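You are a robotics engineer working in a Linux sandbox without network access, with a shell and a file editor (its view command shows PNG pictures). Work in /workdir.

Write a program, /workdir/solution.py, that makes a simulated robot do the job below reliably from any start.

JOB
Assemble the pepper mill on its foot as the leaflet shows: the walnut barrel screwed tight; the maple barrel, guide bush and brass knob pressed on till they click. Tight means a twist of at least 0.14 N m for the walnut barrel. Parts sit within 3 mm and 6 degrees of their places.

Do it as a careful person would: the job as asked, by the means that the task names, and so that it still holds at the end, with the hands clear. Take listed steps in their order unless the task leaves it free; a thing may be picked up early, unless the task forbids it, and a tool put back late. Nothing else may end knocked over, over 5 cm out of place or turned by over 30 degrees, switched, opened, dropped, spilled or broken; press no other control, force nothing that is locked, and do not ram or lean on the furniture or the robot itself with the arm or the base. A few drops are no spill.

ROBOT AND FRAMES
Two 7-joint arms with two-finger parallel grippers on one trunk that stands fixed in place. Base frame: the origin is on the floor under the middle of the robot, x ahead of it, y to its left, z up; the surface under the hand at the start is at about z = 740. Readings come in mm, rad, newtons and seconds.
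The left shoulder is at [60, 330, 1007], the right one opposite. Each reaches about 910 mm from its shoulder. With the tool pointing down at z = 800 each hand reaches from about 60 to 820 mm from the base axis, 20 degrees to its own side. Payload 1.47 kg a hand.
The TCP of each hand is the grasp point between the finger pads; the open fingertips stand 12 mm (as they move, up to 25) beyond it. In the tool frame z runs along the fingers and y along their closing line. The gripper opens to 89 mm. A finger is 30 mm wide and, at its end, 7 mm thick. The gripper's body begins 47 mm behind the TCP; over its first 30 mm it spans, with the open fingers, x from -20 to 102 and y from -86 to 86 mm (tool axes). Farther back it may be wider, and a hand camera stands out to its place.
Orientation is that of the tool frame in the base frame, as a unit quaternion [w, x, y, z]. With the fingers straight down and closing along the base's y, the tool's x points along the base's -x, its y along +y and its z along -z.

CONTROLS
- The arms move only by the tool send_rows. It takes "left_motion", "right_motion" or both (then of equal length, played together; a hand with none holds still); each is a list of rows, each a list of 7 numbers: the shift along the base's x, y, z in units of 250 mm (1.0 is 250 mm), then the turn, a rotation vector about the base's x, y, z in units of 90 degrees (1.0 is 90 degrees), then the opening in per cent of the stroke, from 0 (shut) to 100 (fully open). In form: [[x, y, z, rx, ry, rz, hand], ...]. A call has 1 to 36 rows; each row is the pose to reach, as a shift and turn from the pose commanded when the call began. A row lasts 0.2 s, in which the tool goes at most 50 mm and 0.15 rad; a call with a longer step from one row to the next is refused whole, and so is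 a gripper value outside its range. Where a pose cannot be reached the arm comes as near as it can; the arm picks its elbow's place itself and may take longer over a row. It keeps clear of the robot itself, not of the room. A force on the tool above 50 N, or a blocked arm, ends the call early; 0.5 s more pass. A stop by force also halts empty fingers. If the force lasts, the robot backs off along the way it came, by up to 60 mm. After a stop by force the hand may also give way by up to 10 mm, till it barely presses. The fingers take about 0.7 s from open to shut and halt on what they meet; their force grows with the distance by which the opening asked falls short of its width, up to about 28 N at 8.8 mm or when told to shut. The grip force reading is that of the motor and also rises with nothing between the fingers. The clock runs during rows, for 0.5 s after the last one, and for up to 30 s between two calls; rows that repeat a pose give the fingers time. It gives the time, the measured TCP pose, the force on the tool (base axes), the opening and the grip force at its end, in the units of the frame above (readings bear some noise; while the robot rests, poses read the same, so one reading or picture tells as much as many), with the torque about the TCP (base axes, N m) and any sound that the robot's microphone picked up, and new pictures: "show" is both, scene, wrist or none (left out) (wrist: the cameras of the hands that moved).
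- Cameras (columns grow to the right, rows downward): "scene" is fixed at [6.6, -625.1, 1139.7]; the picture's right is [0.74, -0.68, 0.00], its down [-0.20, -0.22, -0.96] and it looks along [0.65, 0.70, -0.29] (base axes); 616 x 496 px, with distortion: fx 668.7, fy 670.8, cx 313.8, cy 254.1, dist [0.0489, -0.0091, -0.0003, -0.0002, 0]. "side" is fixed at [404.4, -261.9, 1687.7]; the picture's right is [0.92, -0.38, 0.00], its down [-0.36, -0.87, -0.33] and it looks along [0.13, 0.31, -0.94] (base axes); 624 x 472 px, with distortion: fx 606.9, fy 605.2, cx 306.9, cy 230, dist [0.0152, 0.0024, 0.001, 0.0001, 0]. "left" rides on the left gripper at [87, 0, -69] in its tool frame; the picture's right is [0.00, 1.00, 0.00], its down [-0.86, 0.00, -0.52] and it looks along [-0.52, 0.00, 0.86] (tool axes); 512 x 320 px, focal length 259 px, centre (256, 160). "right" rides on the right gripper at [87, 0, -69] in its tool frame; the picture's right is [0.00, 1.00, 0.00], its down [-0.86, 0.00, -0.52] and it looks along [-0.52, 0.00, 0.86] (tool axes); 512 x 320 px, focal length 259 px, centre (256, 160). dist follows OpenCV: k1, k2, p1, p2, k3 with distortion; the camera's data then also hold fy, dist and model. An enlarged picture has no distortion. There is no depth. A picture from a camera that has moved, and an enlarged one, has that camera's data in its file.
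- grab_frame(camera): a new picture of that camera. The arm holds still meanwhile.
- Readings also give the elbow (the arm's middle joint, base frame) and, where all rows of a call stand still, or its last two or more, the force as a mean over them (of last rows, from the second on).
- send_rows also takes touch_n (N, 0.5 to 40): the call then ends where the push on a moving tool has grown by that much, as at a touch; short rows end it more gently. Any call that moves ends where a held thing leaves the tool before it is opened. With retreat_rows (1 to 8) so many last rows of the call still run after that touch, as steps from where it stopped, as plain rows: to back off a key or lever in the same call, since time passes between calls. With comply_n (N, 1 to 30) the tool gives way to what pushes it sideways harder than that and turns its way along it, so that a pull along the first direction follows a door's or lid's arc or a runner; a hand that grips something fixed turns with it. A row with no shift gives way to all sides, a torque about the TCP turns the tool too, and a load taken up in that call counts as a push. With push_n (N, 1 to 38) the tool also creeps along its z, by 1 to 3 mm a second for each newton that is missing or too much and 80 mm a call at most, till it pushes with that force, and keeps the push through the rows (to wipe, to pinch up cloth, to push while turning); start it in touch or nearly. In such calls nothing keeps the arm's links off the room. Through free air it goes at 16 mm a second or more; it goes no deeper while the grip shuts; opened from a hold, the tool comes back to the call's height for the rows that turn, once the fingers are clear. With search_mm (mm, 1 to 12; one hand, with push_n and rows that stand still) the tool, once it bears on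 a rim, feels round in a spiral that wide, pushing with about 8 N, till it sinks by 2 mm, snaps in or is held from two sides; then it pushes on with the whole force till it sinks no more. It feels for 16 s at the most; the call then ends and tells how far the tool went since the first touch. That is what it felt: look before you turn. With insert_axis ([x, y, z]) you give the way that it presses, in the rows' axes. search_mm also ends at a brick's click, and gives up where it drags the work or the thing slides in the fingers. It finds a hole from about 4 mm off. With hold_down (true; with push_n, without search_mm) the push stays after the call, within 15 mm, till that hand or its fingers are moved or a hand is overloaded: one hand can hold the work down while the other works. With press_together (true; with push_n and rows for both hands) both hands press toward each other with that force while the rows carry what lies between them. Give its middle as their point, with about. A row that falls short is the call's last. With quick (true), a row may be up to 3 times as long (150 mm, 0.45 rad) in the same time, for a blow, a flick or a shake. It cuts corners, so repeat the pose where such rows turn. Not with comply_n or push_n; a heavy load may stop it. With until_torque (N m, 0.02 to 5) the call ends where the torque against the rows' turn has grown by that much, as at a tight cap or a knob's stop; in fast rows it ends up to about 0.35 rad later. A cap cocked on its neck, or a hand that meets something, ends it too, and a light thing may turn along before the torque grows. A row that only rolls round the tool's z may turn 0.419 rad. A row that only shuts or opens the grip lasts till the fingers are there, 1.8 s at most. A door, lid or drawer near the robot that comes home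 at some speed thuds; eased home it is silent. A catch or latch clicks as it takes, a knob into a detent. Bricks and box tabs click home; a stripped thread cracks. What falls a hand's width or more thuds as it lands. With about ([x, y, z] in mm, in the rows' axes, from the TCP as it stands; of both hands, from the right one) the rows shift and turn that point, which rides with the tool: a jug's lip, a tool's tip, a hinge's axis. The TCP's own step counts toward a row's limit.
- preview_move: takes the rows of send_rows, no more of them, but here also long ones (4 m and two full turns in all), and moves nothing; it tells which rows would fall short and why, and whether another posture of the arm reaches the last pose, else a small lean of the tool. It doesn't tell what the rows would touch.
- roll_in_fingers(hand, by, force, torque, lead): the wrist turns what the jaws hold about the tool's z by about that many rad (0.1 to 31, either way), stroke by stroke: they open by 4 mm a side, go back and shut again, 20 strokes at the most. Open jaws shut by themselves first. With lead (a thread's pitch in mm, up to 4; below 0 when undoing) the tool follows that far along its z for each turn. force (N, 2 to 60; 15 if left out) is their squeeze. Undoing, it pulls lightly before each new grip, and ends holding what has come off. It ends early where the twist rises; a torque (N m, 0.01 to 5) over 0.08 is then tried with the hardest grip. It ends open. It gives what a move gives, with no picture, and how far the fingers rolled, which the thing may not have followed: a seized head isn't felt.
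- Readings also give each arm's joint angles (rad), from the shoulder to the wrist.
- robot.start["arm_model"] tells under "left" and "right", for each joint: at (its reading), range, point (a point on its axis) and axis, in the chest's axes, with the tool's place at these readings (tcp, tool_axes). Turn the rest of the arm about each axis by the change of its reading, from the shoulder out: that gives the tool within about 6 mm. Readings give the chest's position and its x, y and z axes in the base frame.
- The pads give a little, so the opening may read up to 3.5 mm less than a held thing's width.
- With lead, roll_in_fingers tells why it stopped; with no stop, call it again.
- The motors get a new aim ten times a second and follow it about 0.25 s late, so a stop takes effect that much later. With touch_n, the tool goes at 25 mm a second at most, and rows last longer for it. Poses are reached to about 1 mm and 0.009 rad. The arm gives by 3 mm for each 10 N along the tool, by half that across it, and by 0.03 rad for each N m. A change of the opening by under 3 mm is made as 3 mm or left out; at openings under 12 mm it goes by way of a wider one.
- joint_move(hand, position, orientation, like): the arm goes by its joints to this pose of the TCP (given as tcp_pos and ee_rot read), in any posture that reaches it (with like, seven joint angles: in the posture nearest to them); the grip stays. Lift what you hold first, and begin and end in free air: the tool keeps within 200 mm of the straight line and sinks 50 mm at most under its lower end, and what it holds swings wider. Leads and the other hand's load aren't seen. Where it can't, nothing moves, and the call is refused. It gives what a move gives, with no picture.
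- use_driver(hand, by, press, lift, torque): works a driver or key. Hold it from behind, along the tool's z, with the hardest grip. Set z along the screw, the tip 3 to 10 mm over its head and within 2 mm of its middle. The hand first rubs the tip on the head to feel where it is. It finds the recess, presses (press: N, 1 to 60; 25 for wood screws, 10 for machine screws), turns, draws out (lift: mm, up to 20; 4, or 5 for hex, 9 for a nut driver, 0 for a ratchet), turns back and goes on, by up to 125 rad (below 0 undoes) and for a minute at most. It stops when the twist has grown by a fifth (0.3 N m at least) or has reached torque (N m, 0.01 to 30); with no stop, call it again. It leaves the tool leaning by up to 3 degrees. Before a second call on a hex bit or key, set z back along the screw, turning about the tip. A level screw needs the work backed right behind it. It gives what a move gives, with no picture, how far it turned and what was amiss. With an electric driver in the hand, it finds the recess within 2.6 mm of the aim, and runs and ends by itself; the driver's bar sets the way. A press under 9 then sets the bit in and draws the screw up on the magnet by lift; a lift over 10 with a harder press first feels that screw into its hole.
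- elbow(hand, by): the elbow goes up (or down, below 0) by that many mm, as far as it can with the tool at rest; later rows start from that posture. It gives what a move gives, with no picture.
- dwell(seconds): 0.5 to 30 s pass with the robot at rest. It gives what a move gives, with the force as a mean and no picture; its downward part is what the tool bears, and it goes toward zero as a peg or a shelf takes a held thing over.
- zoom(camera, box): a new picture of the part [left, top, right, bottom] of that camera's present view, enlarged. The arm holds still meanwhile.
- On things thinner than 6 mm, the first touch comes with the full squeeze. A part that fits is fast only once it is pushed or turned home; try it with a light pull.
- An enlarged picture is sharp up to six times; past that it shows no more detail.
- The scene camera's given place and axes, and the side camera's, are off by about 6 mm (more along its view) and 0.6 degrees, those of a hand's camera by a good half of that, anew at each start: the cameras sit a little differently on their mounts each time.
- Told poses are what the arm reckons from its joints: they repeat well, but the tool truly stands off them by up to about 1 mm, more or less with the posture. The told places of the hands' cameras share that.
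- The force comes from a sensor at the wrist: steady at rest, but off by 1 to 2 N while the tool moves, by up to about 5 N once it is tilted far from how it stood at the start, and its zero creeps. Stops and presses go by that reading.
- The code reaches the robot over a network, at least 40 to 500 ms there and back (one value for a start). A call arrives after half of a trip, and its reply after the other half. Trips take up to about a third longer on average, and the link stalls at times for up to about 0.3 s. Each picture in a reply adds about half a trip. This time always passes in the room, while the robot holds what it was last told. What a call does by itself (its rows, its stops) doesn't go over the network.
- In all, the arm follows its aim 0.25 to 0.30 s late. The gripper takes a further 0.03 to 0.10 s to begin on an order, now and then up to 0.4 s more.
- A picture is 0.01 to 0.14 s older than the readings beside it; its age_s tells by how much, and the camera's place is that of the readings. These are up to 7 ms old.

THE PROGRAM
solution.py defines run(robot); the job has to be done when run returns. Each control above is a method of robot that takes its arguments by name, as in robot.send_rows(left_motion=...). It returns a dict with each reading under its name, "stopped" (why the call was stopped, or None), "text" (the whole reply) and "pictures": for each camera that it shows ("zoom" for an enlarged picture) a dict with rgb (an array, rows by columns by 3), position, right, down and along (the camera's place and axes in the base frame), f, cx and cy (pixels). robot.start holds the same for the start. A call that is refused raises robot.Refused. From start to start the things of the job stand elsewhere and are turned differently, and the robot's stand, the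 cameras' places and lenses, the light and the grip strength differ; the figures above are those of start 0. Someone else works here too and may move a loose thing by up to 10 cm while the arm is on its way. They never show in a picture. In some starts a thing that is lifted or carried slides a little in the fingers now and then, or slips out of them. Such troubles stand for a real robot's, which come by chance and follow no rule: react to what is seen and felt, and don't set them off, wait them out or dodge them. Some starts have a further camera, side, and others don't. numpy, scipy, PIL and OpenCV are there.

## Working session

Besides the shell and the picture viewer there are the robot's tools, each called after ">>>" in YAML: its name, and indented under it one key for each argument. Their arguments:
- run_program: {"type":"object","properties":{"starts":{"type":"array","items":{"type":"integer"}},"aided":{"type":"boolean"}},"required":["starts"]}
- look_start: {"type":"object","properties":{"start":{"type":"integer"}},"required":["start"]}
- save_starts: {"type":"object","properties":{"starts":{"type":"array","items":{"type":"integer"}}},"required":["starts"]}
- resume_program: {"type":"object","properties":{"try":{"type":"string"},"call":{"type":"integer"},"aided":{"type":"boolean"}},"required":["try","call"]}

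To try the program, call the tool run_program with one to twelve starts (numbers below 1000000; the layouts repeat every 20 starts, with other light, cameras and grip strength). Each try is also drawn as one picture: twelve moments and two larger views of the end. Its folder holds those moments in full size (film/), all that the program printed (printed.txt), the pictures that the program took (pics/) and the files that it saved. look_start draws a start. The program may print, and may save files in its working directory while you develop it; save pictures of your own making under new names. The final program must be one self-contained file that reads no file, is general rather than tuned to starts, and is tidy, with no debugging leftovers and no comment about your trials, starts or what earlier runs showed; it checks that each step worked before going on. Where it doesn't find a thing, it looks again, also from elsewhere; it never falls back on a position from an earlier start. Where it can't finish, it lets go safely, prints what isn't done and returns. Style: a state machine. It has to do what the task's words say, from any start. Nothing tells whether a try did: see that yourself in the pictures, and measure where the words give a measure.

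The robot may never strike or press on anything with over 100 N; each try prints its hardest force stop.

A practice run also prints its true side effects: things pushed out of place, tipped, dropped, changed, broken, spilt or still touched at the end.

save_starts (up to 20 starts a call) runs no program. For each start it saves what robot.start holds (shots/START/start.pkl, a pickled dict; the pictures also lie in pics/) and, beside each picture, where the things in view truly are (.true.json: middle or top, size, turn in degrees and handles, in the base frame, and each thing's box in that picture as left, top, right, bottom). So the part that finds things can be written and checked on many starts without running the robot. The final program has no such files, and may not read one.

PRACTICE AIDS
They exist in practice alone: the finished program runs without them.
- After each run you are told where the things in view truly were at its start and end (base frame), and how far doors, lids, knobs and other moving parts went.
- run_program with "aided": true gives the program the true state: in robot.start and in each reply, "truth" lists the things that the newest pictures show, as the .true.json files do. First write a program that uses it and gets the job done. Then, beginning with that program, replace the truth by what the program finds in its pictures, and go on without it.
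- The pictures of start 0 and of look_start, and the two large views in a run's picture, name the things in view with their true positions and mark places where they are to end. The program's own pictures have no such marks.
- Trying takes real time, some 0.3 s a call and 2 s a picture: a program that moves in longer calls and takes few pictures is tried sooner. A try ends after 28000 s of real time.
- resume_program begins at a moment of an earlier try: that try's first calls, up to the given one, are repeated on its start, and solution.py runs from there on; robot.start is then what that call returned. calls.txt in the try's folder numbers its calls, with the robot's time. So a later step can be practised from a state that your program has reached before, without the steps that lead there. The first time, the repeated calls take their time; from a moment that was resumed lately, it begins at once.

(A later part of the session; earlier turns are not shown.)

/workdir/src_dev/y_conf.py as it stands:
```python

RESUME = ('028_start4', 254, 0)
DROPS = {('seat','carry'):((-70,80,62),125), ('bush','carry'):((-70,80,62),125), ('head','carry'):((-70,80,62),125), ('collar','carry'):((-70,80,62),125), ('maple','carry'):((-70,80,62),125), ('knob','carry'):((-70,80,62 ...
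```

```bash
cd /workdir && cat build.sh conf.sh && wc -l src/*.py src_dev/*.py && cat src/h_job.py
```

```text
#!/bin/sh
cd /workdir; cat src/*.py > solution.py
if [ "$1" = dev ]; then cat src_dev/*.py >> solution.py; fi
python3 -c "import ast;ast.parse(open('solution.py').read())" && wc -l solution.py
#!/bin/sh
# conf.sh RESUME DROPS
printf '\nRESUME = %s\nDROPS = %s\n' "$1" "${2:-{\}}" > /workdir/src_dev/y_conf.py; /workdir/build.sh dev; cat /workdir/src_dev/y_conf.py
   43 src/a_head.py
   28 src/b_shapes.py
  291 src/c_vision.py
  115 src/d_survey.py
  336 src/e_hand.py
  145 src/f_board.py
   93 src/g_moves.py
  492 src/h_job.py
    3 src_dev/y_conf.py
  123 src_dev/z_dev.py
 1669 total


# ---------------------------------------------------------------- the job

MOST_TRIES = 9      # for each part


class Job(Arms):
    """The state machine. Each state is a method that returns the next one, or None at the end.

    Once:          find_board, find_fingers, survey, calibrate
    For each part: choose, sight_mill, pick, carry, aim, lower, check, then press or hold_mill and screw as needed
    On a setback:  recover, put_down, survey, search, inspect, return_to_mill
    At the end:    finish or give_up
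    """

    def __init__(self, robot):
        super().__init__(robot, Board())
        self.robot = robot
        self.uncalibrated = list(self.hands)
        self.begin_part()

    def begin_part(self):
        self.name = next((name for name in PARTS if name not in self.board.built), None)
        self.part = PARTS.get(self.name)
        self.last_seen = None                           # its pose when it was last seen or felt
        self.doubtful = False                           # whether it may have fallen over
        self.suspect = None                             # the pose that a search has come up with
        self.in_vain, self.shunned = [], []             # places and grips that have let it down
        self.pick_rot = self.mill_rot = None
        self.entrance = None                            # follows the place where its underside enters the mill
        self.nudge = np.zeros(3)                        # from there, after a miss
        self.in_mill = self.tight = False
        self.proof = LIKELY                             # how well it has to be seen on the mill
        self.gap = 0.0                                  # how far it stands over its place
        self.tries = self.misses = self.presses = 0
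        for hand in self.hands:
            hand.clicks = 0

    def run(self, state=None):
        state = state or self.find_board
        while state:
            try:
                state = state() if self.tries <= MOST_TRIES else self.give_up()
            except (Setback, self.robot.Refused) as trouble:
                self.note(trouble)
                state = self.recover
            except Stuck as trouble:
                print(f'Stuck: {trouble}')
                state = self.give_up

    def note(self, trouble):
        print(f'Setback: {trouble}')
        self.doubtful = self.tries > 0 or isinstance(trouble, Slipped)
        self.tries += 1
        if isinstance(trouble, Slipped):
            self.last_seen, self.proof = pose_of(self.hand.pos), SURE
            self.in_mill = np.linalg.norm((self.hand.pos - self.board.mill)[:2]) < 40
        elif not isinstance(trouble, Lost) and self.pick_rot is not None:
            self.shunned.append((self.hand, self.pick_rot))

    def next_step(self):
        if not self.name:
            return self.finish
        if self.in_mill:
            return self.return_to_mill
        return self.choose if self.name in self.board.loose and not self.doubtful else self.search

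    # ------------------------------------------------------------ states that find things

    def find_board(self):
        views = []
        for station in (None, (330, 140), (480, 200), (400, 380)):
            for hand in self.hands:
                if station:
                    place = np.array([station[0], station[1] * hand.sign, 1090])
                    hand.move(place, hand.downward(place))
                views.append(hand.look())
                if not station:
                    with suppress(self.robot.Refused):
                        hand.swing(hand.downward(hand.aim))
            corners = board_in(views, BOARD_HEIGHT)
            if corners is not None and cv2.contourArea(corners) > 105000:
                self.board.corners, self.board.middle = corners, corners.mean(0).astype(float)
                return self.find_fingers
        raise Stuck('the board is not to be seen')

    def find_fingers(self):
        for hand in self.hands:
            self.work_with(hand)
            hand.asked = 50
            for dx, dy in ((-180, 30), (-160, 110), (-210, -30)):
                place = np.r_[self.board.middle + [dx, dy * hand.sign], 965]
                self.travel(hand, place, hand.downward(place))
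                if hand.calibrate_place():
                    break
            else:
                raise Stuck(f'the {hand.side} camera does not show its fingers')
        return self.survey

    def survey(self):
        """Look over both halves of the board, from other places too while something is missing."""
        board, found = self.board, {}
        top = max(height + height_of(name) for name, height in board.built.items() if name != 'shaft')
        top = min(top, max(self.part.home, height_of('foot'))) if self.in_mill else top
        wanted = {name: (shape_of(name), PARTS[name].tint) for name in PARTS if name not in board.built}
        wanted['foot'] = stack_of(board.built, (0, top)), PARTS['foot'].tint if top < 30 and not self.in_mill else None
        if self.in_mill:
            del wanted[self.name]
        for dx, dy in ((-90, 110), (-50, 10), (-130, 170)):
            for hand in (self.hand, self.other):
                self.work_with(hand)
                centre = board.middle + [0, dy * hand.sign]
                place = np.r_[centre + [dx, 0], 1030]
                self.travel(hand, place, hand.downward(place))
                view = hand.look(np.array([[*centre + (x, y), BOARD_HEIGHT + 0.25 * (x + 140)]
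                                           for x, y in product((-140, 140), (-170, 170))]))
                for name, (score, pose) in things_in(view, wanted, board.corners).items():
                    found[name] = best_of([found.get(name, (0,)), (score - 0.001 * abs(pose[1] - centre[1]), pose)])
            if wanted.keys() - {self.name} <= found.keys():
                break
        if 'foot' not in found:
            raise Stuck('the mill foot cannot be found')
        board.loose = {name: pose_of(np.r_[pose[:2], board.floor(pose[None])]) for name, (_, pose) in found.items()}
        board.mill = board.loose.pop('foot')[:3]
        return self.calibrate

    def calibrate(self):
        """Let each camera see the foot from four places, to learn how it is turned on its mount."""
        board, rot, shape = self.board, attitude(0, 10), shape_of('foot')
        while self.uncalibrated:
            hand, sights = self.uncalibrated[-1], []
            self.work_with(hand)
            for offset in ((-250, 0, 360), (-195, 80, 285), (-195, -80, 285), (-170, 0, 270)):
                hand.move(board.mill + offset - rot @ hand.eye, rot)
                view = hand.look(shape.hull(pose_of(board.mill)), 14)
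                sights.append(sight_of('foot', shape, view, pose_of(board.mill), doubt(5, 3, 0.004)))
            board.mill = np.r_[hand.calibrate_turn(sights)[:2], BOARD_HEIGHT]
            self.uncalibrated.pop()
        return self.next_step()

    def search(self):
        """Look for the part in any attitude, patch by patch, from where it was last known outward."""
        board, shape, best = self.board, shape_of(self.name), (0.62, None)
        board.loose.pop(self.name, None)
        self.proof = LIKELY
        start = board.middle if self.last_seen is None else self.last_seen[:2]
        for step in sorted(product(range(-440, 441, 110), range(-600, 601, 200)), key=np.linalg.norm):
            if best[0] > 0.8 or depth_inside(board.corners, start + step) < -80:
                continue
            view = self.look_down(np.array([[*start + step + corner, BOARD_HEIGHT] for corner in product((-80, 80), (-128, 128))]))
            bonus = 0.5 * board.oddness(view, 1.8 * shape.radius)
            for score, pose, _ in sightings(shape, self.part.tint, view, board.corners, 170, ways_to_rest(self.name), bonus):
                score -= 0.2 * sum(np.linalg.norm(shape.middle(pose) - place) < 15 for place in self.in_vain)
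                best = best_of([best, (score, pose)])
        if best[1] is None:
            print(f'The {self.part.title} is not on the board or near it')
            self.tries += 2
            self.in_mill = True
            return self.return_to_mill
        self.suspect = best[1]
        return self.inspect

    def inspect(self):
        """Look down on the part from two sides, to be sure of it, of which end is which and of how it rests."""
        name, shape, middle = self.name, shape_of(self.name), shape_of(self.name).middle(self.suspect)
        self.in_vain.append(middle)
        views = [self.look_down(shape.hull(self.suspect), *stand, 14) for stand in ((130, 0), (40, 120))]
        spot, axes = np.r_[middle[:2], self.board.floor(middle[None])], [UP] if name in REVERSIBLE else [UP, -UP]
        if abs(self.suspect[5]) < 0.7:
            axes += [self.suspect[3:], -self.suspect[3:]]
        _, pose = best_of((sum(evidence(shape, view, pose) for view in views), pose)
                          for pose in (shape.resting(spot, axis) for axis in axes))
        sights = [sight_of(name, shape, view, pose, doubt(4, 3, 0.12)) for view in views]
        low, high = (crossing([sight._replace(pose=pose_of(sight.pose[:3] + height * sight.pose[3:])) for sight in sights],
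                              pose[:3] + height * pose[3:], [30, 30, 5]) for height in (0, shape.top))
        axis = unit(high - low)
        axis = np.sign(axis[2]) * UP if abs(axis[2]) > 0.985 else axis
        pose = pose_of((low + high - shape.top * axis) / 2, axis)
        sunk = self.board.floor(shape.middle(pose)[None])[0] - shape.lowest(pose)
        self.board.loose[name] = pose_of(pose[:3] + (abs(sunk) < 3) * sunk * UP, axis)
        return self.choose

    # ------------------------------------------------------------ states that bring a part to the mill

    def choose(self):
        """Choose the hand, and its attitudes at the part and at the mill."""
        board, name, options = self.board, self.name, []
        for hand in self.hands:
            at_mill = [board.attitude_at_mill(hand, name, turns) for turns in (INWARD_TURNS, OUTWARD_TURNS)]
            for cost, pose, rot in ways_to_grip(hand, name, board.loose[name]):
                merit, mill_rot = at_mill[int(hand.turn(pose[:3], rot) > 180)]
                cost += 12 * sum(hand is other and np.trace(rot.T @ shunned) > 2.9 for other, shunned in self.shunned)
                options.append((merit + board.grip_merit(hand, name, pose, rot) - cost, hand, pose, rot, mill_rot))
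        _, hand, self.last_seen, self.pick_rot, self.mill_rot = best_of(options)
        self.work_with(hand)
        self.entrance = None
        fit_to_go_in = self.last_seen[5] > 0.98 or (name == 'shaft' and self.pick_rot[2, 0] > 0.3)
        return self.sight_mill if fit_to_go_in else self.pick

    def sight_mill(self):
        """See from two sides where the part has to enter."""
        hand, part, mill, rot = self.hand, self.part, self.board.mill, self.mill_rot
        on_rod, (ahead, left) = part.entry == ROD_TOP, heading(rot)
        self.entrance = Tracker('foot', self.board.stack_below(part.entry, part.entry), pose_of(mill + part.entry * UP),
                                0.03 if on_rod else 0.004)
        hand.asked = part.width + 18
        for side, spread in ((1, 5), (-1, 3)):
            stand = side * 40 * left if on_rod else side * 70 * left - 100 * ahead
            self.travel(hand, *grasp(self.name, pose_of(mill + (ROD_TOP + 27) * UP + stand), rot))
            self.entrance.look(hand, spread)
        return self.pick

    def pick(self):
        hand = self.hand
        pose = self.take(hand, self.name, shape_of(self.name), self.last_seen, self.pick_rot)
        if abs(pose[5]) < 0.7:
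            squared = unit(pose[3:] - hand.rot[:, 1] * (pose[3:] @ hand.rot[:, 1]))
            pose = swung(pose, self.part.grip + 8, squared)
        hand.hold(self.name, pose)
        self.board.loose.pop(self.name, None)
        self.in_vain = []
        return self.carry if self.entrance else self.put_down

    def carry(self):
        """Take the part low over the board to beside the mill, and from there to over its entrance."""
        hand, mill, (ahead, left) = self.hand, self.board.mill, heading(self.mill_rot)
        beside = mill + 60 * (np.sign((hand.pos - mill) @ left) * left - ahead)
        self.cross(hand, *hand.carrying(pose_of(beside), self.mill_rot))
        self.travel(hand, *hand.carrying(pose_of(self.entrance.pose[:3] + 12 * UP), self.mill_rot))
        return self.aim

    def see_load(self, view):
        """Note where the part now sits in the fingers."""
        hand, shape, before = self.hand, shape_of(self.name), self.hand.load_pose()
        others = [swung(before, self.part.grip + 4, turn_by(angle * hand.rot[:, 1]) @ before[3:])
                  for angle in (-0.12, 0.12, -0.24, 0.24)] + [pose_of(before[:3] - 5 * UP, before[3:])]
        sight = sight_of(self.name, shape, view, before, doubt(1.5, 1.5, 0.04), others)
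        turned = np.linalg.norm(sight.pose[3:] - before[3:])
        if turned < (0.1 if self.name in DOMED else 0.008 + 2 * shape.rough / shape.radius):
            sight, turned = sight._replace(pose=swung(sight.pose, shape.top / 2, before[3:])), 0
        slid = turned > 0.03 or abs(sight.pose[2] - before[2]) > 1
        hand.hold(self.name, pose_of(crossing([sight], before[:3], np.full(3, 2.0 if slid else 0.45)), sight.pose[3:]))
        if (self.mill_rot @ hand.load[2])[2] < np.cos(np.radians(9)):
            raise Lost(f'the {self.part.title} has turned in the fingers')

    def see_load_and_entrance(self):
        hand, entrance, shape = self.hand, self.entrance, shape_of(self.name)
        view = hand.look(np.vstack([entrance.shape.hull(entrance.pose), shape.hull(hand.load_pose())]), 6)
        self.see_load(view)
        entrance.see(view.behind(shape, hand.load_pose()), 1.5)

    def aim(self):
        """Bring the part right over its entrance, by how the camera sees the two together."""
        hand = self.hand
        for _ in range(3):
            self.see_load_and_entrance()
            goal = pose_of(self.entrance.pose[:3] + self.nudge + 6 * UP)
            miss = hand.load_pose() - goal
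            hand.move(*hand.carrying(goal, self.mill_rot))
            if np.linalg.norm(miss[:2]) < 1.0 and np.linalg.norm(miss[3:]) < 0.015:
                break
        return self.lower

    def lower(self):
        """Feel the part into its place, slowly where it enters and where it lands, and let go."""
        hand, part = self.hand, self.part

        def height():
            return hand.load_pose()[2] - self.entrance.pose[2] + part.entry

        def goes_down(goal, pace, gently=False):
            for _ in range(3):
                if height() < max(goal, part.rest) + 1.5:
                    break
                touched = hand.sink(np.r_[hand.aim[:2], hand.pos[2] + max(goal, part.rest - 2) - height()], pace)
                if touched and height() > part.rest + 1.5 and hand.push(2.2 if gently else 7, 3) < (3 if gently else 1):
                    return False
            return True

        loose_at_first = part.entry > part.rest + 2
        if not goes_down(part.entry - 6, 1.2, loose_at_first and self.misses < 3):
            return self.back_off
        if goes_down(part.rest + 10, 5.0) and goes_down(part.rest - 2, 1.5) and not loose_at_first:
            hand.push(10, 3)
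        self.in_mill, self.gap, self.proof = True, max(height(), part.home) - part.home, LIKELY
        self.let_go(hand, part.width)
        return self.check

    def back_off(self):
        """Lift a part that has caught at its entrance. How it has tipped tells where to aim; else try each way in turn."""
        hand, (ahead, left), before = self.hand, heading(self.mill_rot), self.hand.load[2]
        hand.move(hand.aim + (self.entrance.pose[2] + 8 - hand.load_pose()[2]) * UP)
        self.misses += 1
        if self.misses % 6 == 0:
            self.nudge = np.zeros(3)
            raise Setback(f'the {self.part.title} does not enter')
        self.see_load_and_entrance()
        tipped = hand.rot @ (hand.load[2] - before) * [1, 1, 0]
        if np.linalg.norm(tipped) > 0.012:
            self.nudge = self.nudge + (0.4 if self.name in PEGS else -0.4) * unit(tipped)
        else:
            self.nudge = 0.8 * (0 * UP, ahead, -ahead, left, -left)[self.misses % 6 - 1]
        return self.aim

    # ------------------------------------------------------------ states that fasten a part

    def viewpoint(self, rot):
        return grasp(self.name, pose_of(self.board.mill + self.part.home * UP), rot)[0] - 65 * rot[:, 2]

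    def return_to_mill(self):
        hand = self.nearest(self.board.mill)
        self.work_with(hand)
        _, rot = self.board.attitude_at_mill(hand, self.name, INWARD_TURNS)
        hand.asked = self.part.width + 13
        self.travel(hand, self.viewpoint(rot), rot)
        return self.check

    def see_on_mill(self):
        """The part's pose on the mill. Notes where the mill is and how far the part stands over its place."""
        board, part, hand, shape = self.board, self.part, self.hand, shape_of(self.name)
        below, home = board.stack_below(part.home), pose_of(board.mill + part.home * UP)
        points = [below.hull(pose_of(board.mill)), shape.hull(home), shape.hull(pose_of(home[:3] + self.gap * UP))]
        view = hand.look(np.vstack(points), 8)
        foot = sight_of('foot', below, view.behind(shape, home), pose_of(board.mill), doubt(2.5, 0.6, 0.004)).pose
        board.mill, home = np.r_[foot[:2], BOARD_HEIGHT], foot[:3] + part.home * UP
        others = [pose_of(home + self.gap * UP)]
        if part.entry < ROD_TOP:
            others += [swung(pose_of(foot[:3] + max(part.entry - 6, part.home) * UP), 4, turn_by(0.22 * sign * axis) @ UP)
                       for axis in heading(hand.rot) for sign in (1, -1)]
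        self.in_mill = False
        view, sigma = view.behind(below, foot), doubt(0.3, 4, 0.05)
        pose = sight_of(self.name, shape, view, pose_of(home), sigma, others, self.proof).pose
        if pose[2] < home[2] - 2.5:
            raise Lost(f'the {part.title} is not at its height on the mill')
        self.in_mill, self.gap, self.proof = True, pose[2] - home[2], LIKELY
        return pose

    def check(self):
        """See how the part sits on the mill, and choose what it still needs."""
        name, part, pose = self.name, self.part, self.see_on_mill()
        upright = name in DOMED or pose[5] > np.cos(np.radians(4.5))
        seated = upright and self.gap < 1.8
        if not seated and part.entry < ROD_TOP and not self.presses and not (upright and part.straddle):
            print(f'The {part.title} sits askew')
            self.last_seen, self.pick_rot, self.entrance, self.in_mill = pose, self.hand.aim_rot, None, False
            return self.pick
        if name == 'walnut':
            if not (seated and self.tight):
                return self.hold_mill
        elif not seated or (part.clicks and not any(hand.clicks for hand in self.hands) and self.presses < 2):
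            return self.press
        self.board.built[name] = part.home
        self.begin_part()
        return self.next_step()

    def press(self):
        """Set the fingertips on the part's top, either side of the shaft, and press it home."""
        hand, part = self.hand, self.part
        self.presses += 1
        if self.presses > 3:
            raise Stuck(f'the {part.title} does not go home')
        rot, top = hand.aim_rot, self.board.mill + (part.home + self.gap + height_of(self.name)) * UP
        hand.grip(part.straddle)
        hand.move(grip_place(top, rot, part.straddle, 5, 0), rot, touch_n=TOUCH)
        if hand.sink(hand.aim - (10 + max(self.gap, 0)) * UP, 1.2):
            hand.push(HARDEST_PRESS if part.clicks else 10, 5 + max(self.gap, 0))
        hand.move(hand.aim + 5 * UP)
        hand.asked = part.width + 13
        hand.move(self.viewpoint(rot))
        return self.check

    def hold_mill(self):
        """For screwing, the hands face each other: the farther one takes the foot, the nearer one the barrel's neck."""
        board = self.board
        self.presses += 1
        if self.presses > 3:
            raise Stuck('the walnut barrel does not come tight')
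        for hand in (self.hand, self.other):
            self.park(hand, 305)
        self.hand = self.nearest(board.mill)
        _, rot = board.attitude_at_mill(self.other, 'foot', (303, 313, 293, 323, 283), 42)
        shape = stack_of({**board.built, 'walnut': self.part.home + self.gap}, (0, 60))
        board.mill = self.take(self.other, 'foot', shape, pose_of(board.mill), rot)[:3]
        self.last_seen = self.take(self.hand, 'walnut', Shape([OUTLINES['walnut']], (15, 70)),
                                   pose_of(board.mill + (self.part.home + self.gap) * UP),
                                   self.hand.attitude(board.mill, 315), 2.5)
        return self.screw

    def screw(self):
        """Turn the barrel clockwise, stroke by stroke, till it is tight."""
        turner, axis, drop = self.hand, self.last_seen[:3], 0.0
        first, last = turner.stroke_about(axis)
        arm = (turner.aim - axis) @ turner.aim_rot
        turns = (self.part.rest - self.part.home) / PITCH + 1
        for _ in range(int(turns * 360 / (first - last)) + 2):
            sweep = np.radians(turner.azimuth() - last)
            down = np.clip(self.gap - drop, 0, PITCH * sweep / (2 * np.pi))
            self.tight = turner.circle(axis, -sweep, down, 0.075, until_torque=0.14) and self.tighten(axis)
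            if self.tight:
                break
            drop += down
            turner.grip(self.part.width + 11)
            turner.circle(axis, np.radians(first - turner.azimuth()), 0, 0.12)
            turner.move(axis + attitude(first) @ arm - drop * UP, attitude(first))
            turner.grip(0)
        self.let_go(turner, self.part.width)
        self.let_go(self.other, PARTS['foot'].width)
        return self.check

    def twist(self, axis):
        """The clockwise torque on the barrel, as both wrists feel it."""
        reply, felt = self.robot.dwell(seconds=0.8), []
        for hand in (self.hand, self.other):
            hand.read(reply)
            felt.append(hand.torque[2] + np.cross(hand.pos - axis, hand.force)[2] / 1000)
        return (felt[0] - felt[1]) / 2

    def tighten(self, axis):
        """Creep on from a fresh grip. Tells whether the twist rose to what is needed."""
        self.hand.grip(self.part.width + 11)
        free = self.twist(axis)
        self.hand.grip(0)
        for _ in range(10):
            self.hand.circle(axis, -0.025, 0, 0.02, pressing=True)
            if self.twist(axis) - free > TIGHT:
                return True
        return False

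    # ------------------------------------------------------------ states that set things right, and the end

    def free_hands(self):
        """Open the fingers of hands that are down among the things, and draw back from the mill."""
        for hand in (self.hand, self.other):
            if hand.aim[2] < self.clear_level(hand, hand.aim, hand.aim_rot) - 10 and self.board.mill is not None:
                if np.linalg.norm((hand.aim - self.board.mill)[:2]) < 40:
                    self.let_go(hand, max(hand.opening, self.part.width if self.part else 0))
                else:
                    hand.grip(hand.opening + 13)

    def recover(self):
        if self.board.middle is None:
            return self.find_board
        if self.hand.load:
            return self.put_down
        self.free_hands()
        if self.board.mill is None:
            return self.find_fingers
        return self.survey if self.name else self.finish

    def put_down(self):
        """Set the load on a free spot: upright if the grip allows, else on its side and turned for a better grip."""
        board, hand, name, options = self.board, self.hand, self.name, []
        self.tries += 1
        self.in_mill, self.doubtful = False, True
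        for spot, tilt, turn in product(board.free_spots(hand.pos), (TILT, TILT - 90), range(20, 341, 10)):
            rot, change = hand.attitude(spot, turn, tilt), abs(turn - hand.turn(hand.aim, hand.aim_rot))
            axis = rot @ hand.load[2]
            if change > 110 or axis[2] < -0.7 or (axis[2] > 0.7 and name == 'shaft'):
                continue
            pose = shape_of(name).resting(spot, UP if axis[2] > 0.7 else unit(axis * [1, 1, 0]))
            worth = 40 if axis[2] > 0.7 else max(board.grip_merit(taker, name, *way) - cost for taker in self.hands
                                                 for cost, *way in ways_to_grip(taker, name, pose))
            pos, rot = hand.carrying(pose, rot)
            options.append((worth + board.merit(hand, hand.points(), pos, rot) - 0.02 * change, pose, pos, rot))
        _, self.last_seen, pos, rot = best_of(options)
        self.cross(hand, pos, rot)
        if not hand.sink(pos + 12 * UP, 5):
            hand.sink(pos - 2 * UP, 1.5)
        self.let_go(hand, self.part.width)
        return self.survey

    def finish(self):
        for hand in (self.hand, self.other):
            self.park(hand)

    def give_up(self):
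        """Put down what is held, take the hands away and tell what is left."""
        try:
            if self.hand.load:
                self.put_down()
            if self.board.middle is not None:
                self.free_hands()
                self.finish()
        except (Setback, self.robot.Refused) as trouble:
            print(f'The hands are not clear: {trouble}')
        left = [part.title for name, part in PARTS.items() if name not in self.board.built]
        print('Not done: ' + (', '.join(left) or 'parking the hands'))


def run(robot):
    Job(robot).run()
```

```bash
cd /workdir && cat src/a_head.py src/b_shapes.py src/f_board.py src/g_moves.py
```

```text
"""Assembles the pepper mill on its foot, in the order of the leaflet.

The hand cameras find every part by fitting its turned outline to the edges in a picture.
A state machine then takes each part through pick, aim, lower, screw or press, and check.
Lengths are in mm; places are in the base frame unless they are said to be in the tool's.
"""

from collections import namedtuple
from contextlib import suppress
from functools import lru_cache
from itertools import product

import cv2
import numpy as np
from scipy.spatial.transform import Rotation

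UP = np.array([0.0, 0.0, 1.0])
TABLE_HEIGHT = 740.0
BOARD_HEIGHT = 754.0    # measured again with each part
TILT = 37               # the hands lean so far that the shaft passes beside them
ROD_TOP = 168.0         # the shaft's tip over the foot's underside
PITCH = 2.5             # of the walnut barrel's thread
TIGHT = 0.18            # N m, with a margin over the 0.14 asked for
HARDEST_PRESS = 40.0    # N

# width: between the fingers. grip, back: the fingers' lowest corner over the part's underside and short of its
# axis. entry, rest, home: its underside over the foot's where it starts to engage, where its weight takes it and
# where it ends. straddle: the opening that sets the fingertips on its top. tint: see tint_of.
Part = namedtuple('Part', 'title width grip back entry rest home straddle clicks tint')
PARTS = {
    'foot': Part('mill foot', 56.8, 1.5, 12, 0, 0, 0, None, False, (-0.57, 0.02, -0.11)),
    'shaft': Part('grinder shaft', 6, 33, 12, 16, 8, 8, None, False, (-0.38, -0.04, -0.08)),
    'coil': Part('coil spring', 12, 2, 3, ROD_TOP, 22, 22, 10, False, (-0.16, -0.06, -0.11)),
    'burr': Part('ring burr', 32, 15.5, 2, 15, 8, 8, 24, False, (-0.08, -0.07, -0.15)),
    'seat': Part('blue spring seat', 28, 0.3, 1.5, ROD_TOP, 36, 36, 10, False, (-0.41, -0.23, -0.40)),
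    'walnut': Part('walnut barrel', 33.8, 53.5, 3, 32, 20, 15, 24, False, (-0.61, 0.01, -0.10)),
    'band': Part('purple band', 47, 0.3, 1, 84, 67, 67, 37, False, (-0.31, 0.04, -0.17)),
    'maple': Part('maple barrel', 53, 22, 3, 84, 83, 75, 28, True, (-0.06, -0.03, -0.04)),
    'bush': Part('guide bush', 32, 7.3, 1.5, ROD_TOP, 112, 110, 12, True, (-0.51, -0.09, -0.19)),
    'head': Part('domed head', 55, 4, 2, ROD_TOP, 117, 117, 10, False, (-0.47, 0.03, -0.10)),
    'collar': Part('steel collar', 26, 0.3, 1, ROD_TOP, 151, 151, 10, False, (-0.11, -0.07, -0.14)),
    'knob': Part('brass knob', 20, 2, 2, ROD_TOP, 161, 159, 0, True, (-0.25, 0.05, 0.16)),
}

DOMED = ('head', 'knob')        # their outlines hardly show a lean
PEGS = ('shaft', 'burr', 'walnut')  # go into something; the others go over something
SPRINGY = ('coil',)             # held gently
REVERSIBLE = ('coil', 'burr', 'band')   # the same either way up

# (radius, height) outlines in mm, from each part's underside; the shaft's from the underside of its cone.
OUTLINES = {
    'foot': [(3.2, 0), (28, 0), (28.3, 6), (28.4, 12), (28.3, 16.4), (27.2, 18), (28.2, 20.3), (27.45, 24),
             (22.1, 24), (21.35, 22.4), (21.35, 15), (16.35, 15), (16.35, 8.1), (3.2, 8.1)],
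    'shaft': [(0, 0), (10.85, 0), (10.85, 3.7), (5.55, 14), (3, 14), (3, 158.5), (1.55, 160), (0, 160)],
    'coil': [(5.2, 0.25), (5.8, 0.8), (5.8, 13.2), (5.2, 13.75), (4.5, 13.2), (4.5, 0.8)],
    'burr': [(12.5, 0), (15.2, 0), (16, 0.8), (16, 22.2), (15.2, 23), (12.5, 23), (11.5, 22), (11.5, 1)],
    'seat': [(3.3, 0), (13.6, 0), (14, 0.4), (14, 8), (12.5, 8), (12.5, 2), (6, 2), (6, 8), (3.3, 8)],
    'walnut': [(16.8, 0), (20, 0), (21, 1.1), (21, 8.9), (27.35, 8.9), (27.5, 13.5), (26.2, 19.6), (25, 25), (24, 30),
               (23.2, 35), (22.3, 40), (22, 47), (22.45, 52), (16.9, 52), (16.9, 68), (15.9, 69), (12.25, 69),
               (12.25, 40), (16.8, 30)],
    'band': [(18.1, 0), (22.7, 0), (23.45, 0.8), (23.45, 7.2), (22.7, 8), (18.1, 8), (17.25, 7.2), (17.25, 0.8)],
    'maple': [(18.05, 0), (22.5, 0), (22.75, 6), (23.05, 10), (23.7, 14), (24.6, 19), (25.7, 24), (26.6, 32),
              (26.4, 37), (25.6, 42), (13.15, 42), (12.35, 41.1), (12.35, 9), (17.1, 9), (17.1, 0.95)],
    'bush': [(3.3, 0), (11, 0), (11.9, 0.9), (11.9, 7), (16, 7), (16, 15), (15, 16), (3.3, 16)],
    'head': [(17.3, 0), (23.4, 0), (25.05, 3.2), (26.2, 5.5), (27.1, 8.5), (27.4, 12), (27.2, 16), (26.5, 20.8),
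             (24.6, 25.7), (22.65, 28.55), (20.45, 30.85), (17.65, 32.5), (14, 34), (3.4, 34), (3.4, 11.5), (5.45, 9.2),
             (16.3, 9.2), (16.3, 1)],
    'collar': [(3.25, 0), (12.2, 0), (13, 0.8), (13, 7.2), (12.2, 8), (4.45, 8), (3.25, 6.7)],
    'knob': [(4.2, 0), (9.5, 0), (9.95, 0.5), (9.95, 12.9), (9.35, 14.7), (8.6, 16.3), (5.3, 18.45), (0, 19.05),
             (0, 10), (3, 10), (3, 1.2)],
}


# ---------------------------------------------------------------- sights

LIKELY, SURE = 0.45, 0.64   # shares of matching edges: for a thing that is expected, and for one that may be absent
Sight = namedtuple('Sight', 'eye pose weight')


def sight_of(name, shape, view, guess, sigma, other_guesses=(), proof=LIKELY):
    """Find a shape near a pose. A picture tells its direction well and, by its size, its distance roughly."""
    pose, share = locate(shape, view, guess, sigma)
    for other in other_guesses:
        if share < SURE:
            pose, share = max([(pose, share), locate(shape, view, other, sigma)], key=lambda fit: fit[1])
    if share < proof:
        raise Lost(f'the {PARTS[name].title} is not where it should be')
    ray = shape.middle(pose) - view.eye
    along, distance = np.outer(unit(ray), unit(ray)), np.linalg.norm(ray)
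    across_error, along_error = 0.03 + 0.0008 * distance, distance * (0.002 + shape.rough / shape.radius)
    return Sight(view.eye, pose, (np.eye(3) - along) / across_error + along / along_error)


def crossing(sights, mean, sigma):
    """The place that suits the sights and a first guess best. Older sights count if they agree with the last."""
    last = sights[-1]
    sights = [s for s in sights if np.linalg.norm(np.cross(s.pose[:3] - last.pose[:3], unit(last.pose[:3] - last.eye))) < 3]
    rows = np.vstack([s.weight for s in sights] + [np.diag(1 / np.array(sigma))])
    sides = np.hstack([s.weight @ s.pose[:3] for s in sights] + [mean / sigma])
    return np.linalg.lstsq(rows, sides, rcond=None)[0]


class Tracker:
    """Follows a thing that rests at a known height through a series of sights."""

    def __init__(self, name, shape, pose, tilt):
        self.name, self.shape, self.pose, self.tilt = name, shape, pose, tilt
        self.level, self.sights = pose[2], []

    def see(self, view, spread):
        self.sights.append(sight_of(self.name, self.shape, view, self.pose, doubt(spread, 0.8, self.tilt)))
        self.pose = pose_of(crossing(self.sights, np.r_[self.pose[:2], self.level], [30, 30, 0.7]), self.pose[3:])

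    def look(self, hand, spread):
        self.see(hand.look(self.shape.hull(self.pose), 4 + 2 * spread), spread)


# ---------------------------------------------------------------- the board

INWARD_TURNS = (45, 35, 55, 27, 65, 75, 85, 18)     # see Hand.turn; the easiest first
OUTWARD_TURNS = (315, 325, 305, 295, 285)


def best_of(options):
    return max(options, key=lambda option: option[0])


def ways_to_grip(hand, name, pose):
    """(cost, pose, attitude) for each way to take a part. One that lies is best taken so that it can be stood up."""
    if abs(pose[5]) > 0.7:
        return [(0.5 * rank + 6 * (turn > 180), pose, hand.attitude(pose[:3], turn))
                for rank, turn in enumerate(INWARD_TURNS + OUTWARD_TURNS)]
    ends = [pose, shape_of(name).flipped(pose)]
    tilt = TILT - 90 if name == 'shaft' else -60
    return ([(0, end, attitude(azimuth_of(end[3:]), tilt)) for end in ends[:1 + (name in REVERSIBLE)]]
            + [(25, pose, attitude(azimuth_of(end[3:]), 0)) for end in ends])


class Board:
    """The board, and what is known of the things on it."""

    def __init__(self):
        self.corners = self.middle = None
        self.mill = None            # the middle of the foot's underside
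        self.built = {'foot': 0}    # heights of the parts in the mill
        self.loose = {}             # poses of the other parts

    def things(self, without=()):
        poses = {**self.loose, **{name: pose_of(self.mill + height * UP) for name, height in self.built.items()}}
        return {name: pose for name, pose in poses.items() if name not in without}

    def stack_below(self, height, origin=0):
        """The mill so far, to be fitted over a stretch up to a height, or up to the foot's rim."""
        span = (height - 30, height) if height == ROD_TOP else (height - 45, max(height, height_of('foot')) + 0.5)
        return stack_of({name: level - origin for name, level in self.built.items()}, np.array(span) - origin)

    def beyond(self, points):
        """How far points lie outside the board's edge."""
        sides = self.corners[1:3] - self.corners[:2]
        return (abs((points[..., :2] - self.middle) @ unit(sides).T) - np.linalg.norm(sides, axis=1) / 2).max(-1)

    def floor(self, points):
        return np.where(self.beyond(points) < 3, BOARD_HEIGHT, TABLE_HEIGHT)

    def posts(self, points, without=()):
        """Takes the things as upright cylinders. Gives how far each point is beside each, and their tops."""
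        posts = np.array([(*pose[:2], max(OUTLINES[name])[0], pose[2] + height_of(name))
                          for name, pose in self.things(without).items()]).reshape(-1, 4)
        return np.linalg.norm(points[:, None, :2] - posts[:, :2], axis=2) - posts[:, 2], posts[:, 3]

    def room(self, points, without=()):
        beside, tops = self.posts(points, without)
        return np.maximum(beside, points[:, 2:] - tops).min(initial=100)

    def skyline(self, points, held):
        """The height of what stands, or may stand unseen, under and near each point."""
        unseen = [height_of(name) for name in PARTS.keys() - self.things().keys() - {held}]
        beside, tops = self.posts(points)
        return np.where(beside < 18, tops, 0).max(1, initial=BOARD_HEIGHT + max(unseen, default=0))

    def free_spots(self, near):
        spots = [np.r_[self.middle + offset, BOARD_HEIGHT] for offset in product(range(-90, 61, 30), range(-180, 181, 30))]
        return sorted(spots, key=lambda spot: 0.04 * np.linalg.norm(spot - near) - min(self.room(spot[None]), 60))[:4]

    def merit(self, hand, points, pos, rot, without=()):
        """How good a pose of the tool is, for the room round its points, for their way out and for the arm."""
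        points = points @ rot.T + pos
        room = min(self.room(points - depth * rot[:, 2], without) for depth in (0, 25, 50, 75))
        overlap = max((self.floor(points) - points[:, 2]).max() - 2, 2 - room, 0)
        return min(room, 14) - 4 * overlap - hand.strain(pos, rot) - 0.02 * np.linalg.norm((pos - hand.shoulder)[:2])

    def grip_merit(self, hand, name, pose, rot):
        at_mill = np.linalg.norm((pose[:3] - self.mill)[:2]) < 20
        without = {name, *self.built} if at_mill else {name}
        return self.merit(hand, hand_points(PARTS[name].width + 18), *grasp(name, pose, rot), without)

    def attitude_at_mill(self, hand, name, turns, tilt=TILT):
        """The best (merit, attitude) for a hand that has a part at its place in the mill."""
        home = pose_of(self.mill + PARTS[name].home * UP)
        attitudes = [hand.attitude(self.mill, turn, tilt) for turn in turns]
        return best_of((self.grip_merit(hand, name, home, rot) - 0.5 * rank, rot) for rank, rot in enumerate(attitudes))

    def oddness(self, view, width):
        """For each pixel, how well it lies amid a patch that wide which is neither board, table nor a known thing."""
        known = np.any([drawn_area(Shape([OUTLINES[name]]), pose, view) for name, pose in self.things().items()], 0)
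        known = cv2.dilate(known.astype(np.uint8), np.ones((7, 7), np.uint8)) > 0
        pixels = np.stack(np.meshgrid(*map(np.arange, view.size)), -1)
        beyond = self.beyond(view.on_level(pixels, BOARD_HEIGHT))
        board_side = (abs(beyond - 6) < 12) & (view.smooth @ [1, 0, -1] > 0.2)
        odd = ~known & ~board_side
        for ground in (beyond < 0, (beyond > 5) & (beyond < 45)):
            if (ground & ~known).any():
                red, green, blue = np.moveaxis(view.smooth - np.median(view.smooth[ground & ~known], 0), -1, 0)
                odd &= (green / 0.45) ** 2 + ((red - green) / 0.08) ** 2 + ((green - blue) / 0.09) ** 2 > 1
        size = int(width / view.mm_per_pixel(view.on_level(view.size / 2, BOARD_HEIGHT)))
        return (cv2.blur(odd - 0.5 * known, (size, size)) - 2 * cv2.blur(1.0 * odd, (3 * size, 3 * size))).astype(np.float32)


# ---------------------------------------------------------------- ways of moving

class Arms:
    """Both hands, and how they get about over the board."""

    def __init__(self, robot, board):
        self.board = board
        self.hands = Hand(robot, 'left'), Hand(robot, 'right')
        self.hand = self.hands[0]       # the one at work

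    @property
    def other(self):
        return self.hands[self.hand is self.hands[0]]

    def work_with(self, hand):
        """Give the room over the board to one hand."""
        self.hand = hand
        self.park(self.other)

    def nearest(self, point):
        return min(self.hands, key=lambda hand: np.linalg.norm(point - hand.shoulder))

    def clear_level(self, hand, pos, rot):
        """The TCP's height on the way to a pose: over everything, or with a load just over what is near the way."""
        turn, levels = Rotation.from_matrix(rot @ hand.aim_rot.T).as_rotvec(), []
        for share in np.linspace(0, 1, 15):
            points = hand.points() @ (turn_by(share * turn) @ hand.aim_rot).T
            points[:, :2] += (hand.aim + share * (pos - hand.aim))[:2]
            tops = self.board.skyline(points, hand.load[0]) if hand.load else BOARD_HEIGHT + ROD_TOP + 3
            levels.append((tops + 15 - points[:, 2]).max())
        return max(levels)

    def cross(self, hand, pos, rot):
        """Rise clear and go over to a pose, staying above it if it is low."""
        if not hand.load and abs(hand.turn(pos, rot) - hand.turn(hand.aim, hand.aim_rot)) > 110:
            self.park(hand, hand.turn(pos, rot))
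        level = self.clear_level(hand, pos, rot)
        hand.move(np.r_[hand.aim[:2], max(level, hand.aim[2])])
        if not hand.load:
            hand.settle()
        hand.move(np.r_[pos[:2], max(level, pos[2])], rot)

    def travel(self, hand, pos, rot):
        self.cross(hand, pos, rot)
        if hand.aim[2] > pos[2] + 1:
            hand.move(pos, rot, touch_n=TOUCH + 1)

    def park(self, hand, turn=None):
        """Take a hand out of the way, pointing down, and give it another turn there if asked."""
        x, y = self.board.middle
        place = np.array([min(x - 110, 430), hand.sign * max(hand.sign * y + 280, 300), 1060])
        if np.linalg.norm(hand.aim - place) > 30:
            self.cross(hand, place, hand.attitude(place, np.clip(hand.turn(hand.aim, hand.aim_rot), 25, 335), 0))
        if turn is not None:
            hand.swing(hand.attitude(place, turn, 0))

    def look_down(self, points, behind=130, aside=0, margin=0):
        """A view of the points from above, behind, and aside toward the middle of the nearer hand's range."""
        middle = points.mean(0)
        hand = self.nearest(middle)
        self.work_with(hand)
        ahead = heading(hand.downward(middle - [130, 0, 0]))[0]
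        spot = middle - behind * ahead + [0, np.copysign(aside, 200 * hand.sign - middle[1]), 0]
        spot = np.clip(spot, (260, -380, 0), (590, 380, 0))
        hand.asked = STROKE
        self.cross(hand, spot, hand.downward(spot))
        return hand.look(points, margin)

    def take(self, hand, name, shape, pose, rot, higher=0.0):
        """Close in on a thing, looking at it on the way, and shut the fingers on it. Gives its pose."""
        part, thing = PARTS[name], Tracker(name, shape, pose, 0.005 if pose[5] == 1 else 0.03)
        pos, tool = grasp(name, pose, rot, higher)
        hand.asked = part.width + 18
        self.cross(hand, pos - (110 * heading(rot)[0] if rot[2, 0] < -0.3 else 70 * rot[:, 2]), tool)
        for spread, short in ((6, 70), (3, 4), (2, 0)):
            thing.look(hand, spread)
            pos = grasp(name, thing.pose, rot, higher)[0]
            if short:
                hand.move(pos - short * tool[:, 2], tool, touch_n=TOUCH + 1)
        if hand.sink(pos, 1.5):
            hand.move(hand.aim + 0.8 * UP)
        hand.grip(part.width - 3.5 if name in SPRINGY else 0)
        if hand.is_empty(name) or hand.opening > part.width + 2:
            raise Lost(f'the fingers missed the {part.title}')
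        return thing.pose

    def let_go(self, hand, width):
        """Open the fingers and draw back along them."""
        hand.load = None
        hand.grip(width + 13)
        hand.move(hand.aim - 65 * hand.aim_rot[:, 2])
```

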